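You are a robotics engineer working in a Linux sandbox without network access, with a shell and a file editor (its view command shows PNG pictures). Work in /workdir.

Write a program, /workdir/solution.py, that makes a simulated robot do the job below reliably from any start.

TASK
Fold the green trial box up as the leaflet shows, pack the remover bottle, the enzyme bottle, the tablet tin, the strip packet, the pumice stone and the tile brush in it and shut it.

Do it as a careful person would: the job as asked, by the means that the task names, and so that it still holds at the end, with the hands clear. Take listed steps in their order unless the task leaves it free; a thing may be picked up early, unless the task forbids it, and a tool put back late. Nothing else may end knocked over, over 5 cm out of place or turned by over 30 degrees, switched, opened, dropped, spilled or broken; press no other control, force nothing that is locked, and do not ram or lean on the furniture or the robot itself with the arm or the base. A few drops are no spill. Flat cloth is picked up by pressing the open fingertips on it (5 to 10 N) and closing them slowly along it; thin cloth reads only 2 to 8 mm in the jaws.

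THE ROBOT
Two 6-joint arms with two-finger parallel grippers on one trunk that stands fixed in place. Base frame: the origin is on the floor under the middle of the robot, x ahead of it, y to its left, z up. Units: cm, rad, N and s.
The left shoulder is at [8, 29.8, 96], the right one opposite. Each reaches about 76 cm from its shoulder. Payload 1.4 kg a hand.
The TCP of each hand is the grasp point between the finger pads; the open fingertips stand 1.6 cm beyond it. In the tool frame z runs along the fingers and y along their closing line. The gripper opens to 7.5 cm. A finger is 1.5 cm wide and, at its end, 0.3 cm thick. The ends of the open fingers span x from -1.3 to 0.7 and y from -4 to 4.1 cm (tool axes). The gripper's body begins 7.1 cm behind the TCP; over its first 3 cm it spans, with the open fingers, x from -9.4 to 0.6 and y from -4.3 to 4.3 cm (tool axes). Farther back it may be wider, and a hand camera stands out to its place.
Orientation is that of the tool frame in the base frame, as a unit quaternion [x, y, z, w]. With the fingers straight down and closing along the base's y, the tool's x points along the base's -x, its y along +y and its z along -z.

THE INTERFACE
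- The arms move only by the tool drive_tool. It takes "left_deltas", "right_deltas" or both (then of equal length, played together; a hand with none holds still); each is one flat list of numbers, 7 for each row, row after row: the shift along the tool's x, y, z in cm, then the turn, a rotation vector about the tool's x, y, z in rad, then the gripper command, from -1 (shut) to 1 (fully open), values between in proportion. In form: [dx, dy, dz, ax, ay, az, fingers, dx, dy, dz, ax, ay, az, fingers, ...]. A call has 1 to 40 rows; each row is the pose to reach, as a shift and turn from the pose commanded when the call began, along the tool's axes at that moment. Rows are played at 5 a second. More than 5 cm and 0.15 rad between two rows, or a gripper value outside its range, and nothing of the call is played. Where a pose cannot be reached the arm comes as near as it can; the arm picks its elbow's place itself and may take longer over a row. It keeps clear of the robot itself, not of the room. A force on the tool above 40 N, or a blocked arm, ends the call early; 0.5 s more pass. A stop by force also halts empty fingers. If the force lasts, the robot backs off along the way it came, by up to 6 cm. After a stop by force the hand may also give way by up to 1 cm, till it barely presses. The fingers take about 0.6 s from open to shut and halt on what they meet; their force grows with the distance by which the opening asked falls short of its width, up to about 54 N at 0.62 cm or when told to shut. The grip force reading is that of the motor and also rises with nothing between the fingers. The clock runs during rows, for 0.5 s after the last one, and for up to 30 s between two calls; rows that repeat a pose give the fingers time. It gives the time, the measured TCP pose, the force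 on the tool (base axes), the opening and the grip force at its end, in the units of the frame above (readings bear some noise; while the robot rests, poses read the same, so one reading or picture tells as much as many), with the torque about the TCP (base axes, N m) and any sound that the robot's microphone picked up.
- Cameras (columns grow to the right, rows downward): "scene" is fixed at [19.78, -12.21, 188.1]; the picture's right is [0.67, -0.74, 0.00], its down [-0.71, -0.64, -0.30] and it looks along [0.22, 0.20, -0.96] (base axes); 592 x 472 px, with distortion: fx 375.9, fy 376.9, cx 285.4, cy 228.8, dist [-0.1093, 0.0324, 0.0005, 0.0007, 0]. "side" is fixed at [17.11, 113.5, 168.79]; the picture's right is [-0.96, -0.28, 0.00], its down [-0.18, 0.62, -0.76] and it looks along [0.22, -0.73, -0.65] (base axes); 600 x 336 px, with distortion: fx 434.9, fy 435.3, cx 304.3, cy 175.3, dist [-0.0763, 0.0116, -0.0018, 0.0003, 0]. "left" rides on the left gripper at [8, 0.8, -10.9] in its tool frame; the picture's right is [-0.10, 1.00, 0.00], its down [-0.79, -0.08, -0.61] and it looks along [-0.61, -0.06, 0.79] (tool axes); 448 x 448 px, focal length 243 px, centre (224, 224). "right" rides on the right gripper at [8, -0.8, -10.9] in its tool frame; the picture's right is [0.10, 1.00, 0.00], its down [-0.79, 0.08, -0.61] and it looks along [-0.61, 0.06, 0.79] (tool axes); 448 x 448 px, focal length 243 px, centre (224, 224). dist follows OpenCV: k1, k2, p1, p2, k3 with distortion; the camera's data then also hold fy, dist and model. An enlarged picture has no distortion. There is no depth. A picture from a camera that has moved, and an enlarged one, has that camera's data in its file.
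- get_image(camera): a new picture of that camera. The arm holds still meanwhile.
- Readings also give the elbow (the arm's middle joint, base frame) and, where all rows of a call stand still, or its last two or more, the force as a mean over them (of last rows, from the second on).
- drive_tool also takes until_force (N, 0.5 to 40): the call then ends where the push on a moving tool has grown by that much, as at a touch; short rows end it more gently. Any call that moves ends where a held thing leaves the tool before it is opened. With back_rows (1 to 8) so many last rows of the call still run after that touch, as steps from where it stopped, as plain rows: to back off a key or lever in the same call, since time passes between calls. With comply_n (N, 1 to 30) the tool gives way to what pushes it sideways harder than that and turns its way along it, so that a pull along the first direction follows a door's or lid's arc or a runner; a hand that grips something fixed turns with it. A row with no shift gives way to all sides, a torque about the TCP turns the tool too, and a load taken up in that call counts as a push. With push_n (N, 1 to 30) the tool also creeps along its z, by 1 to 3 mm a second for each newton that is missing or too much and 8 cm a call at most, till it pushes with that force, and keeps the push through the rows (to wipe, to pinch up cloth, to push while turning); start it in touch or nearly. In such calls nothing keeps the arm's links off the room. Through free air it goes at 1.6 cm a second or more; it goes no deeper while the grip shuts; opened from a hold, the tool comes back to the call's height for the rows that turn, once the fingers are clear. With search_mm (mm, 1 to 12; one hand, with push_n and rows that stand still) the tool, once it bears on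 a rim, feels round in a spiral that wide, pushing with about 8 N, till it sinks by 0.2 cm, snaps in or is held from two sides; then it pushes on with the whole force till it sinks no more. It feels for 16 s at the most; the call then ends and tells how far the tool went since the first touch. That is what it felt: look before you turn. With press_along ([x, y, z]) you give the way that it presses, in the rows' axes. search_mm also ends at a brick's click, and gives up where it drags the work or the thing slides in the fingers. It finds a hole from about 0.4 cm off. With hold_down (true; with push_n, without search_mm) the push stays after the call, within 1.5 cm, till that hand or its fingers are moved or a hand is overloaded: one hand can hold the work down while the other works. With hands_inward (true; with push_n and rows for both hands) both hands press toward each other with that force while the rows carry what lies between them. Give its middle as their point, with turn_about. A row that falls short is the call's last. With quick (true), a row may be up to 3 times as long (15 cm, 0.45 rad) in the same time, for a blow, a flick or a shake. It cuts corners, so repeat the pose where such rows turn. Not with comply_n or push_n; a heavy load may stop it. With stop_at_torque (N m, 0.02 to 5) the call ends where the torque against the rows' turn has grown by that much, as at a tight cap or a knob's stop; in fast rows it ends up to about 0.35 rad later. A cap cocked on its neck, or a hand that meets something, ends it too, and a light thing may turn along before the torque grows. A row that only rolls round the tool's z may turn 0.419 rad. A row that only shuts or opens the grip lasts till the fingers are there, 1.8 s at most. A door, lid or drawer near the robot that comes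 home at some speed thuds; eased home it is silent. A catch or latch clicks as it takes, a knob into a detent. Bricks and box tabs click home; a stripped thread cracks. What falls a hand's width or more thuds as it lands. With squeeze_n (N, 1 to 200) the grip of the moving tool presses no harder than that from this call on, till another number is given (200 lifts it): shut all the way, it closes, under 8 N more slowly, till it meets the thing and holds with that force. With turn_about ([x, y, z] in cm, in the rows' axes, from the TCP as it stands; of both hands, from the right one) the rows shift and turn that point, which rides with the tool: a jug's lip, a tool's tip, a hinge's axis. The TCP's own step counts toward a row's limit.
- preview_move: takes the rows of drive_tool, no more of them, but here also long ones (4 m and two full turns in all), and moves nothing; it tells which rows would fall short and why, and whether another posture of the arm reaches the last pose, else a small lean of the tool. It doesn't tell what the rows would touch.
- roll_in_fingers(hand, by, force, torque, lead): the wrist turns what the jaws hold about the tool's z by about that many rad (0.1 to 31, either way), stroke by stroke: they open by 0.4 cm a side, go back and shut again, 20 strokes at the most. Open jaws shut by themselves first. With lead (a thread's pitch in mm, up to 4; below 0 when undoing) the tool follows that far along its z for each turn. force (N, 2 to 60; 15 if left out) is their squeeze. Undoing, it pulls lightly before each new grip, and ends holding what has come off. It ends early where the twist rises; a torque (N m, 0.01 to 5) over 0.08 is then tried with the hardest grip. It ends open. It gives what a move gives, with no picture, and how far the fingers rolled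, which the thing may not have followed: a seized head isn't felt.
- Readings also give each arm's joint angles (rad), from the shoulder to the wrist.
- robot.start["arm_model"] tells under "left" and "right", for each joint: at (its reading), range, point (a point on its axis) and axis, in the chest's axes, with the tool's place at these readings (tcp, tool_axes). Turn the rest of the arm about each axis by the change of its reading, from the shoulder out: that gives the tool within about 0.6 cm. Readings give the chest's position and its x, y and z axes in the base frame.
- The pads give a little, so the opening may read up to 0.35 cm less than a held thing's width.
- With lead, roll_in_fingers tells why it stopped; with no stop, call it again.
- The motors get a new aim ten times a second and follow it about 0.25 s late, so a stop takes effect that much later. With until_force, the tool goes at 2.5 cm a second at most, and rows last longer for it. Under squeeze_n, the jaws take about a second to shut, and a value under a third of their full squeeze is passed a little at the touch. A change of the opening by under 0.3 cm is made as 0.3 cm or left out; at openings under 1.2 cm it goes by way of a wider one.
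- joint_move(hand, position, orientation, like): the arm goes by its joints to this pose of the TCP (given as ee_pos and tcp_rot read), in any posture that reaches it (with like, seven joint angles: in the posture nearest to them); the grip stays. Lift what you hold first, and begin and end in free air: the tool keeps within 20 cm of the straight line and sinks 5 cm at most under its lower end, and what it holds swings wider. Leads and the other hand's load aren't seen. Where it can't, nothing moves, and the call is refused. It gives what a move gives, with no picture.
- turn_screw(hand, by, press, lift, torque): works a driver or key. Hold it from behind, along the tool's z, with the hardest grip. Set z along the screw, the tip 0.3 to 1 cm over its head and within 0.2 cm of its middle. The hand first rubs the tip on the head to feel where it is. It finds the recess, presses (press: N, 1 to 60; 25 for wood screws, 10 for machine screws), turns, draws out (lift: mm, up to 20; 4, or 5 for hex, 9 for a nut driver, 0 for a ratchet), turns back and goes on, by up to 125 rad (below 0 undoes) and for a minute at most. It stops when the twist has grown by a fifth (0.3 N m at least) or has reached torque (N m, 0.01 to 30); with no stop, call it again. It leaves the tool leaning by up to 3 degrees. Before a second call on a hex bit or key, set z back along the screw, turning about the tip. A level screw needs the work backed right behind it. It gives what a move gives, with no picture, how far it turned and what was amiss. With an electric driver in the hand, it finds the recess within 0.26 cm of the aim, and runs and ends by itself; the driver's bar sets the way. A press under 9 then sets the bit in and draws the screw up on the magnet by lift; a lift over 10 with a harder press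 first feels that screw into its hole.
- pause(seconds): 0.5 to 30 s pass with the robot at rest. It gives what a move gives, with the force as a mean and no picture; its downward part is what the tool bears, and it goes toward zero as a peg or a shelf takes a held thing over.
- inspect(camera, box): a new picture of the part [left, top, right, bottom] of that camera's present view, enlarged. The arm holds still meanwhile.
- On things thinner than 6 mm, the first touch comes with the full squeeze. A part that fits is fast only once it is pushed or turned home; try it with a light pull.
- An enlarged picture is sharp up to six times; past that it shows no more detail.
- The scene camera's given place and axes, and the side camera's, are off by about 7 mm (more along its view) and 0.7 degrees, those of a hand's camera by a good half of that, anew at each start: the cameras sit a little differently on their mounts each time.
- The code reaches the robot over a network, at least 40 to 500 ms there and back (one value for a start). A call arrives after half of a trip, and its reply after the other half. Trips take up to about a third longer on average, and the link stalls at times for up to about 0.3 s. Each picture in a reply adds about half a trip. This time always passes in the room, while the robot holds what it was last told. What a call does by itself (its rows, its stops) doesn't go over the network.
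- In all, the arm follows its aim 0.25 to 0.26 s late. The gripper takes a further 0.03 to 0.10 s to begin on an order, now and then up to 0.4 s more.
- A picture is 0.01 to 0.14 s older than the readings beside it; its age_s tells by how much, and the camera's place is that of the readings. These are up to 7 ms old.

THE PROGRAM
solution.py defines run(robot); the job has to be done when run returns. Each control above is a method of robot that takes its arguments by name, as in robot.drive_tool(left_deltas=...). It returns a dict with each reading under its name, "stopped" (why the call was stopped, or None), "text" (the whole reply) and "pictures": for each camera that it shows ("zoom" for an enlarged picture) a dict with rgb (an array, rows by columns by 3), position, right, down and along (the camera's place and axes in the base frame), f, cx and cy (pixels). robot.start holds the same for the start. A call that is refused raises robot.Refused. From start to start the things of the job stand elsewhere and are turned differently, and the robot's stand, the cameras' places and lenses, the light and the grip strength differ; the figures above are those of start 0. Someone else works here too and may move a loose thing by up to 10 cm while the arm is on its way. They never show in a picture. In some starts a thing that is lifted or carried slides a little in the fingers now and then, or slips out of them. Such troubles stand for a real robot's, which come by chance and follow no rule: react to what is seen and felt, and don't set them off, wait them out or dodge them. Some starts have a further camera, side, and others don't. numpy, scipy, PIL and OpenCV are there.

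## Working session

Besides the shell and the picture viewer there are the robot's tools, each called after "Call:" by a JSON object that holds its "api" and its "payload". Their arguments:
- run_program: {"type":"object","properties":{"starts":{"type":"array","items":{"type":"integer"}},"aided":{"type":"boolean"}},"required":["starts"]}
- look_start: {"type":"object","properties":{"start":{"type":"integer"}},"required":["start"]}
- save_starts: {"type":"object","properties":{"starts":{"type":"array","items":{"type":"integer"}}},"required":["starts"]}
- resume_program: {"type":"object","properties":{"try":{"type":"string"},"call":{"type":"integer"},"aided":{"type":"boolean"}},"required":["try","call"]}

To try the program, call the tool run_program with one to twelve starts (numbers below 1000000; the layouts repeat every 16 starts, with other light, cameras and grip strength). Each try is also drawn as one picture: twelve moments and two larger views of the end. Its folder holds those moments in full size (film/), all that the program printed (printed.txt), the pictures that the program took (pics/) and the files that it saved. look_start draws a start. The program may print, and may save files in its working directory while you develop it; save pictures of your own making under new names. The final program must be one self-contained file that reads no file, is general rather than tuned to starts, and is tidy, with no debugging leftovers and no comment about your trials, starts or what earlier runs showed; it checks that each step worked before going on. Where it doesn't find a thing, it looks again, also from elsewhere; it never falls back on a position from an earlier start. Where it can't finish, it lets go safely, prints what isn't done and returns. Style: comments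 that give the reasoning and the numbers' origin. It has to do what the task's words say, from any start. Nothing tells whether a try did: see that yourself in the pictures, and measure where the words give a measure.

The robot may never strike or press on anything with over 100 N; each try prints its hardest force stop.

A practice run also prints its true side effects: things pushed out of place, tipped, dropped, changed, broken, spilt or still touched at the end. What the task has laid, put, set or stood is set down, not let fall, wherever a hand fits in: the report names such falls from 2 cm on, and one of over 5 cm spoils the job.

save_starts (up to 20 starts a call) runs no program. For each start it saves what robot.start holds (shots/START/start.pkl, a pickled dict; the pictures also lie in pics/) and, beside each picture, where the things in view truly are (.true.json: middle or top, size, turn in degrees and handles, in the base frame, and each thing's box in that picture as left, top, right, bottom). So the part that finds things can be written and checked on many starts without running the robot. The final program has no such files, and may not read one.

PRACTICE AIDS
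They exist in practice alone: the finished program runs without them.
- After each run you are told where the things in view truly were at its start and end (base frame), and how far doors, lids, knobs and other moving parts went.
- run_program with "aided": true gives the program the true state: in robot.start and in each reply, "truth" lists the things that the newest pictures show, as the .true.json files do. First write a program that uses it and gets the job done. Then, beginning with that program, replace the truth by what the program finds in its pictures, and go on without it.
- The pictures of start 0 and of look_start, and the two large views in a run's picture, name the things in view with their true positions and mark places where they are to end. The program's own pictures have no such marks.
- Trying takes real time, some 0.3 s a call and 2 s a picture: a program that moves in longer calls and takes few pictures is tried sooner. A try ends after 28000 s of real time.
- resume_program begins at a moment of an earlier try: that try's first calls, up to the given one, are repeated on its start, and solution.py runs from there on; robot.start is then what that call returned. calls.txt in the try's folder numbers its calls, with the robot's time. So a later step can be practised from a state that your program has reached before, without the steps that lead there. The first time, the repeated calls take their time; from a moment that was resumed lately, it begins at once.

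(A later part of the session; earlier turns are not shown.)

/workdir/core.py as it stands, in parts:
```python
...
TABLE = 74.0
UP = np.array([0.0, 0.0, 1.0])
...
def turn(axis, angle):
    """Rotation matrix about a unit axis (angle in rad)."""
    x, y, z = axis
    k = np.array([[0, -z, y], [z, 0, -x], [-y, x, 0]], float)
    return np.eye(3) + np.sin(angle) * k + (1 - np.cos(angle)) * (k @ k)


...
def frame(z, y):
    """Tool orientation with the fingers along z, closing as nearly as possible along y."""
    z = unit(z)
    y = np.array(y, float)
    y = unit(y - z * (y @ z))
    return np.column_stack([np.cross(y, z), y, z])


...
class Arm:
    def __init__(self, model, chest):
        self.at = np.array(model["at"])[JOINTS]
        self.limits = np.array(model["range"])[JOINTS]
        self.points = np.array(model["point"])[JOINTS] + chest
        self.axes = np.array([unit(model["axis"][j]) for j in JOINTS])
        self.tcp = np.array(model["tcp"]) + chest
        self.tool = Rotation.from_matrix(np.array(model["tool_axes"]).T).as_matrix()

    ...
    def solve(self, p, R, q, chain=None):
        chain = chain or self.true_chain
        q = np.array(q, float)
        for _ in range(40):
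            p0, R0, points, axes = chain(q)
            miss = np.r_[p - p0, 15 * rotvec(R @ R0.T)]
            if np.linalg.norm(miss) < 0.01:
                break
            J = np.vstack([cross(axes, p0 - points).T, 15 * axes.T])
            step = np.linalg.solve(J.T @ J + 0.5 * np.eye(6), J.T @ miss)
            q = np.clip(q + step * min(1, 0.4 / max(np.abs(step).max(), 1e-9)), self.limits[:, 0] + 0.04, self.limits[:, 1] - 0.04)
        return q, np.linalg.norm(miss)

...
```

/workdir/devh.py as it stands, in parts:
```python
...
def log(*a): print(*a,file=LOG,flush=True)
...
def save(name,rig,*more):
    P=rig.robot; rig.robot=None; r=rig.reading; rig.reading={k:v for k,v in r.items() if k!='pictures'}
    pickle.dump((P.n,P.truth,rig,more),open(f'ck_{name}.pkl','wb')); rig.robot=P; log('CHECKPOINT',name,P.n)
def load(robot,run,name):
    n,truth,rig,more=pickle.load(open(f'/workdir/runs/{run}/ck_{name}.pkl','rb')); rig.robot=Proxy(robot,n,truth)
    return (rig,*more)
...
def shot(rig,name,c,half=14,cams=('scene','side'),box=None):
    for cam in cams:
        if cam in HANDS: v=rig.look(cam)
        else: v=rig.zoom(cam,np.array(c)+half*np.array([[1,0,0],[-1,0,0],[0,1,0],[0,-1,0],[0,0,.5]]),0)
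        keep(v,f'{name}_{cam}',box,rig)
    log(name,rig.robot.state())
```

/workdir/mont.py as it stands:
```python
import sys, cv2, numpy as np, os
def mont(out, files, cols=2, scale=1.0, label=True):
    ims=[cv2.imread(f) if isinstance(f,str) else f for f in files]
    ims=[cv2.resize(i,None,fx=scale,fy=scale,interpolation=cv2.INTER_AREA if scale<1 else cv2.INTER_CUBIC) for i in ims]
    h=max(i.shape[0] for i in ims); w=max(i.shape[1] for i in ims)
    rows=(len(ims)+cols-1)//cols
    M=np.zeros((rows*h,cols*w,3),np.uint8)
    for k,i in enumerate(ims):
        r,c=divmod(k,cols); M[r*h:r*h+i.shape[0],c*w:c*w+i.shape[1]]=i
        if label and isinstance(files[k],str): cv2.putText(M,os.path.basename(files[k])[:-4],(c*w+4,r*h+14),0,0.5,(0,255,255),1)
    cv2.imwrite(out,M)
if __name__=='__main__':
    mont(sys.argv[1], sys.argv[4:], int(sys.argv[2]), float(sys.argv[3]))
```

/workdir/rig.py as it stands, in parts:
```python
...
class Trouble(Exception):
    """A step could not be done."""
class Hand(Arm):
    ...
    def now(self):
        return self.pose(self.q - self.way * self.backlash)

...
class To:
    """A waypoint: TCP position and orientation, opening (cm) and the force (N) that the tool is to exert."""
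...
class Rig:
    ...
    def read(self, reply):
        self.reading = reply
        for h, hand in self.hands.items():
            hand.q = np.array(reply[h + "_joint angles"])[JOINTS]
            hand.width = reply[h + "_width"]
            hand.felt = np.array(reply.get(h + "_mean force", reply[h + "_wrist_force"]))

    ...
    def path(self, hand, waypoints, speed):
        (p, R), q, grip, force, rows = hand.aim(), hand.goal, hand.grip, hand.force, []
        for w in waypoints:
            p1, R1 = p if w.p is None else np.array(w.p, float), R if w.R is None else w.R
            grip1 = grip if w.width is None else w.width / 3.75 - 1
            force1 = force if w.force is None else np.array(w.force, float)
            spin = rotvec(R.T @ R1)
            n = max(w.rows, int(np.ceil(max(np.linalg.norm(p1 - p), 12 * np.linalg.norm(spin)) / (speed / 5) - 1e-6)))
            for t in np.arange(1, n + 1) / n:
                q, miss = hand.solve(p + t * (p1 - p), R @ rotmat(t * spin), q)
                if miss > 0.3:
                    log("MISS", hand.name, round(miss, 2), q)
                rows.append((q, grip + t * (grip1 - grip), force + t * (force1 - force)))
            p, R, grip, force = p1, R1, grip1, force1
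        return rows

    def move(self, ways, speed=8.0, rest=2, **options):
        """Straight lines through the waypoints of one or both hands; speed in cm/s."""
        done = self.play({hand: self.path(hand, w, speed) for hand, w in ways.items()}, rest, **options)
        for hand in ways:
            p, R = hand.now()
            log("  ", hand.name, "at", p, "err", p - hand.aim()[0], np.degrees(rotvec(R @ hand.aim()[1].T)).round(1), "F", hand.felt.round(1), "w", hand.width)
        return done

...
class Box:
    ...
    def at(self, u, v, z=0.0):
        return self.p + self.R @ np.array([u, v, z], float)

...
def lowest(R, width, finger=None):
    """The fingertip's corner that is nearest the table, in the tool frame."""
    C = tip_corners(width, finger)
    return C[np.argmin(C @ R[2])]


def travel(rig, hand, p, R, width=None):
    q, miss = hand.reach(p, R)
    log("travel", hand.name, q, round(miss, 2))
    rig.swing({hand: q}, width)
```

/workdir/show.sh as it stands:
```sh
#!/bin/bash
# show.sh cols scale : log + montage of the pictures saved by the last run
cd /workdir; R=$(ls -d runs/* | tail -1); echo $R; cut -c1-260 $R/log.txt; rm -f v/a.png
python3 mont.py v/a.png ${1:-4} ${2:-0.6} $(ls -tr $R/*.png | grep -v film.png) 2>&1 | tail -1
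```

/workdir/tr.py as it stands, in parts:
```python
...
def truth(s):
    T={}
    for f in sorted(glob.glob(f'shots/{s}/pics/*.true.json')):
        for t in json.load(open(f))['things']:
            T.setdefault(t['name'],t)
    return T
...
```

```bash
cd /workdir; python3 - <<'E'
s=open('rig.py').read()
s=s.replace('''                    log("MISS", hand.name, round(miss, 2), q)
''','''                    raise Trouble(f"the {hand.name} arm can't reach {np.round(p1, 1)}")
''')
s=s.replace('''    log("travel", hand.name, q, round(miss, 2))
''','''    log("travel", hand.name, q, round(miss, 2))
    if miss > 0.3:
        raise Trouble(f"the {hand.name} arm can't reach {np.round(p, 1)}")
''')
open('rig.py','w').write(s)
s=open('core.py').read()
s=s.replace("self.limits[:, 0] + 0.04, self.limits[:, 1] - 0.04)","self.low, self.high)")
s=s.replace("        self.points = np.array(model","        self.low, self.high = self.limits[:, 0] + [.04, .04, .45, .04, .04, .04], self.limits[:, 1] - 0.04\n        self.points = np.array(model")
open('core.py','w').write(s)
E
cat > solution.py <<'E'
import sys; sys.path.insert(0,'/workdir')
from devh import *
def run(robot):
    rig,box=load(robot,'009_start10','cal'); L,Rh=rig.left,rig.right; B=box.R
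    RH=B@frame([0.15,-0.55,-1],[1,0.3,0]); lo=lowest(RH,0)
    travel(rig,L,box.at(-3,0,10)-RH@lo,RH,0)
    rig.move({L:[To(box.at(-3,0,1)-RH@lo),To(box.at(-3,0,0.25)-RH@lo,rows=4),To(force=[0,0,-15],rows=3)]})
    n=-B[:,0]; v=-7
    for k,(kind,lean,slant,F) in enumerate([('pad',5,20,6),('pad',15,30,6),('pad',15,30,3),('edge',0,0,6),('edge',8,0,6)]):
      try:
        lean,slant=np.radians([lean,slant])
        z=turn(B[:,1],lean)@turn(B[:,0],slant)@-UP; y=turn(B[:,1],lean)@n
        if kind=='pad': R=frame(z,y); lo=lowest(R,7.5,-1); w=7.5
        else: R=frame(z,B[:,1]); lo=np.array([.65,0,1.6]); w=0
        P=lambda u,h: box.at(u,v,h)-R@lo
        travel(rig,Rh,P(16.3,4),R,w)
        rig.move({Rh:[To(P(16.3,1)),To(P(16.3,0),rows=4),To(force=[0,0,-1.5],rows=2)]})
        h0=(Rh.now()[0]+Rh.now()[1]@lo)[2]-TABLE; log('h0',h0)
        rig.move({Rh:[To(P(15.4,h0),rows=5),To(force=n*F-UP*1.5,rows=3)]})
        rig.move({Rh:[To(force=n*F,rows=3),To(P(15.4,h0+.5),rows=5)]})
        shot(rig,f'{k}a',box.at(15,v),8,['right'],box)
        rig.move({Rh:[To(P(15.2,h0+1.2),rows=5)]})
        shot(rig,f'{k}b',box.at(15,v),8,['right'],box)
        up=rig.robot.truth['far']['now']>3
        rig.move({Rh:[To(P(14.5,2),force=n*0,rows=5)]})
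        if up: break
        rig.move({Rh:[To(P(15,4))]})
      except Trouble as e: log(e)
    save('up',rig,box,R,lo)
    for u in (12,10.5,9.5,8.5,12):
        rig.move({Rh:[To(P(u,2))]},speed=4)
        shot(rig,f'e{u}',box.at(15,v),8,['right'],box)
E
```

```text
(no output)
```

Call:
{"api": "resume_program", "payload": {"try": "009_start10", "call": 56, "aided": true}}

```text
start 10: the program crashed; ended at 119 s after 0 calls; force stops 0; side effects: none; picture: runs/011_start10/film.png
truly, at the start (base frame, cm): green trial box middle [35.3, -3.2, 74.1], turned -3.0 degrees; remover bottle middle [20.6, -25.1, 75.1], turned 98.0 degrees; green trial box inside top [35.3, -3.0, 74.3], turned -3.0 degrees; enzyme bottle middle [29.5, -32.4, 75.1], turned 48.0 degrees; tablet tin middle [58.4, -28.1, 75.1], turned 80.0 degrees; strip packet middle [35.9, 50.6, 75.0], turned 174.0 degrees; pumice stone middle [30.2, 43.3, 75.1], turned 57.0 degrees; tile brush middle [49.2, 33.8, 75.1], turned 117.0 degrees; green trial box front wall middle [34.6, -15.0, 74.1], turned to -0.0 degrees (shut 90.0, open 0.0); green trial box wall top middle [34.4, -18.0, 74.1], turned to -0.0 degrees (shut 90.0, open 0.0); green trial box left front ear middle [21.8, -14.1, 74.1], turned to -0.0 degrees (shut 90.0, open 0.0); green trial box inner wall middle [34.3, -20.9, 74.1], turned to -0.0 degrees (shut 90.0, open 0.0); green trial box left side middle [22.5, -2.4, 74.1], turned to 0.0 degrees (shut 90.0, open 0.0); green trial box right front ear middle [47.4, -15.6, 74.1], turned to -0.0 degrees (shut 90.0, open 0.0); green trial box right side middle [48.1, -3.9, 74.1], turned to 0.0 degrees (shut 90.0, open 0.0); green trial box back wall middle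 [36.0, 8.6, 74.1], turned to -0.0 degrees (shut 90.0, open 0.0)
truly, at the end (base frame, cm): green trial box middle [35.3, -3.2, 74.1], turned -3.0 degrees; remover bottle middle [20.6, -25.1, 75.1], turned 98.0 degrees; green trial box inside top [35.3, -3.0, 74.3], turned -3.0 degrees; enzyme bottle middle [29.5, -32.4, 75.1], turned 48.0 degrees; tablet tin middle [58.4, -28.1, 75.1], turned 80.0 degrees; strip packet middle [35.9, 50.6, 75.0], turned 174.0 degrees; pumice stone middle [30.2, 43.3, 75.1], turned 57.0 degrees; tile brush middle [49.2, 33.8, 75.1], turned 117.0 degrees; green trial box lid flap middle [37.3, 30.8, 74.1], turned to 0.0 degrees (shut 90.0, open 0.0); green trial box left lid wing middle [24.9, 21.0, 74.1], turned to 0.0 degrees (shut 90.0, open 0.0); green trial box inner wall middle [34.3, -20.9, 74.1], turned to -0.0 degrees (shut 90.0, open 0.0); green trial box lid middle [36.6, 19.9, 74.1], turned to 0.0 degrees (shut 90.0, open 0.0); green trial box wall top middle [34.4, -18.0, 74.1], turned to -0.0 degrees (shut 90.0, open 0.0)
truly, parts that move: green trial box front wall turns from 90 (shut) to 0 (open) degrees: -0 at the start, -0 to -0 on the way, -0 at the end; green trial box wall top turns from 90 (shut) to 0 (open) degrees: -0 at the start, -0 to -0 on the way, -0 at the end; green trial box left front ear turns from 90 (shut) to 0 (open) degrees: -0 at the start, -0 to -0 on the way, -0 at the end; green trial box inner wall turns from 90 (shut) to 0 (open) degrees: -0 at the start, -0 to -0 on the way, -0 at the end; green trial box left side turns from 90 (shut) to 0 (open) degrees: 0 at the start, 0 to 0 on the way, 0 at the end; green trial box right front ear turns from 90 (shut) to 0 (open) degrees: -0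 at the start, -0 to -0 on the way, -0 at the end; green trial box right side turns from 90 (shut) to 0 (open) degrees: 0 at the start, 0 to 0 on the way, 0 at the end; green trial box back wall turns from 90 (shut) to 0 (open) degrees: -0 at the start, -0 to -0 on the way, -0 at the end
Traceback (most recent call last):
  File "solution.py", line 6, in run
    travel(rig,L,box.at(-3,0,10)-RH@lo,RH,0)
    ~~~~~~^^^^^^^^^^^^^^^^^^^^^^^^^^^^^^^^^^
  File "/workdir/rig.py", line 338, in travel
    q, miss = hand.reach(p, R)
              ~~~~~~~~~~^^^^^^
  File "/workdir/core.py", line 99, in reach
    q, miss = self.solve(p, R, [j1, 0.6, 1.6, 0.6, 1.57, roll])
              ~~~~~~~~~~^^^^^^^^^^^^^^^^^^^^^^^^^^^^^^^^^^^^^^^
  File "/workdir/core.py", line 90, in solve
    q = np.clip(q + step * min(1, 0.4 / max(np.abs(step).max(), 1e-9)), self.low, self.high)
                                                                        ^^^^^^^^
AttributeError: 'Hand' object has no attribute 'low'. Did you mean: 'now'?
```

```bash
cd /workdir; ./show.sh 5 0.6
```

```text
runs/011_start10
ValueError: max() iterable argument is empty
```

View /workdir/v/a.png

```text
The path /workdir/v/a.png does not exist. Please provide a valid path.
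```

```bash
cd /workdir && ls -la && cat core.py
```

```text
total 140
drwxr-xr-x  8 agent agent  4096 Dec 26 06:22 .
drwxr-xr-x 22 root  root   4096 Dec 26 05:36 ..
drwxr-xr-x  2 agent agent  4096 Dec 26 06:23 __pycache__
-rw-r--r--  1 agent agent  1612 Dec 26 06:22 an.py
-rw-r--r--  1 agent agent  1193 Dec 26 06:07 cal.py
-rw-r--r--  1 agent agent  1996 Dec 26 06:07 cal2.py
-rw-r--r--  1 agent agent  2119 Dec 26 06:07 cal3.py
-rw-r--r--  1 agent agent  3883 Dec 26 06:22 core.py
-rw-r--r--  1 agent agent  6069 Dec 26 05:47 dev.py
-rw-r--r--  1 agent agent  2773 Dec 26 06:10 devh.py
-rw-r--r--  1 agent agent   631 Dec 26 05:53 fr.py
-rw-r--r--  1 agent agent   789 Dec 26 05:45 geo.py
-rw-r--r--  1 agent agent  1989 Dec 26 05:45 kin.py
-rw-r--r--  1 agent agent   770 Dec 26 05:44 mont.py
-rw-r--r--  1 agent agent   991 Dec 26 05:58 ol.py
drwxr-xr-x  2 agent agent  4096 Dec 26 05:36 pics
-rw-r--r--  1 agent agent   757 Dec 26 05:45 rect.py
-rw-r--r--  1 agent agent 15899 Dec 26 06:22 rig.py
drwxr-xr-x 13 agent agent  4096 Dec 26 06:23 runs
drwxr-xr-x 18 agent agent  4096 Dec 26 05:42 shots
-rwxr-xr-x  1 agent agent   271 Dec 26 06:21 show.sh
-rw-r--r--  1 agent agent  1656 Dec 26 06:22 solution.py
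-rw-r--r--  1 agent agent   530 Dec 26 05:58 st.py
drwxr-xr-x  3 agent agent  4096 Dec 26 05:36 start0
-rw-r--r--  1 agent agent   917 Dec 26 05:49 top.py
-rw-r--r--  1 agent agent   710 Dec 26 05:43 tr.py
drwxr-xr-x  2 agent agent  4096 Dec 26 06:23 v
-rw-r--r--  1 agent agent  8261 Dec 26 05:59 vis.py
import cv2
import numpy as np
from scipy.spatial.transform import Rotation

HANDS = ("left", "right")
TABLE = 74.0
UP = np.array([0.0, 0.0, 1.0])


def log(*a):
    pass


def unit(v):
    v = np.array(v, float)
    return v / np.linalg.norm(v)


def turn(axis, angle):
    """Rotation matrix about a unit axis (angle in rad)."""
    x, y, z = axis
    k = np.array([[0, -z, y], [z, 0, -x], [-y, x, 0]], float)
    return np.eye(3) + np.sin(angle) * k + (1 - np.cos(angle)) * (k @ k)


def rotvec(R):
    return cv2.Rodrigues(np.ascontiguousarray(R))[0].ravel()


def rotmat(v):
    return cv2.Rodrigues(np.array(v, float))[0]


def frame(z, y):
    """Tool orientation with the fingers along z, closing as nearly as possible along y."""
    z = unit(z)
    y = np.array(y, float)
    y = unit(y - z * (y @ z))
    return np.column_stack([np.cross(y, z), y, z])


def cross(a, b):
    return np.stack([a[..., 1] * b[..., 2] - a[..., 2] * b[..., 1],
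                     a[..., 2] * b[..., 0] - a[..., 0] * b[..., 2],
                     a[..., 0] * b[..., 1] - a[..., 1] * b[..., 0]], -1)


JOINTS = [0, 1, 3, 4, 5, 6]
STIFFNESS = np.array([80, 80, 80, 10, 10, 10.0])


class Arm:
    def __init__(self, model, chest):
        self.at = np.array(model["at"])[JOINTS]
        self.limits = np.array(model["range"])[JOINTS]
        self.low, self.high = self.limits[:, 0] + [.04, .04, .45, .04, .04, .04], self.limits[:, 1] - 0.04
        self.points = np.array(model["point"])[JOINTS] + chest
        self.axes = np.array([unit(model["axis"][j]) for j in JOINTS])
        self.tcp = np.array(model["tcp"]) + chest
        self.tool = Rotation.from_matrix(np.array(model["tool_axes"]).T).as_matrix()

    def chain(self, q):
        R, t, points, axes = np.eye(3), np.zeros(3), [], []
        for point, axis, angle in zip(self.points, self.axes, q - self.at):
            points.append(R @ point + t)
            axes.append(R @ axis)
            r = turn(axis, angle)
            t, R = t + R @ (point - r @ point), R @ r
        return R @ self.tcp + t, R @ self.tool, np.array(points), np.array(axes)

    def read_pose(self, q):
        return self.chain(q)[:2]

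    def true_chain(self, q):
        return self.chain(q)

    def pose(self, q):
        return self.true_chain(q)[:2]

    def solve(self, p, R, q, chain=None):
        chain = chain or self.true_chain
        q = np.array(q, float)
        for _ in range(40):
            p0, R0, points, axes = chain(q)
            miss = np.r_[p - p0, 15 * rotvec(R @ R0.T)]
            if np.linalg.norm(miss) < 0.01:
                break
            J = np.vstack([cross(axes, p0 - points).T, 15 * axes.T])
            step = np.linalg.solve(J.T @ J + 0.5 * np.eye(6), J.T @ miss)
            q = np.clip(q + step * min(1, 0.4 / max(np.abs(step).max(), 1e-9)), self.low, self.high)
        return q, np.linalg.norm(miss)

    def reach(self, p, R):
        """Joint angles for a pose, elbow up, from scratch."""
        wrist = p - 20 * R[:, 2] - self.points[0]
        j1 = np.arctan2(wrist[1], wrist[0]) * np.sign(self.axes[0, 2])
        best = None
        for roll in (0, 1.5, -1.5):
            q, miss = self.solve(p, R, [j1, 0.6, 1.6, 0.6, 1.57, roll])
            if best is None or miss < best[1]:
                best = q, miss
            if miss < 0.05:
                break
        return best


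def hand_points(width):
    """Corners of the hand in the tool frame."""
    h = width / 2
    P = []
    for s in (1, -1):
        P += [(-1.0, s * h, 1.6), (0.6, s * h, 1.6), (-1.0, s * (h + .3), 1.6), (0.6, s * (h + .3), 1.6),
              (0.6, s * (h + 2.4), -6.5), (-5, s * (h + 2.4), -6.5), (-9.4, s * (h + 1), -6.5),
              (0.6, s * 4.3, -7.1), (-9.4, s * 4.3, -7.1), (0.6, s * 4.3, -10.1), (-9.4, s * 4.3, -10.1),
              (9.8, s * 2.2, -11.5), (8.2, s * 2.2, -9.6)]
    return np.array(P)
```

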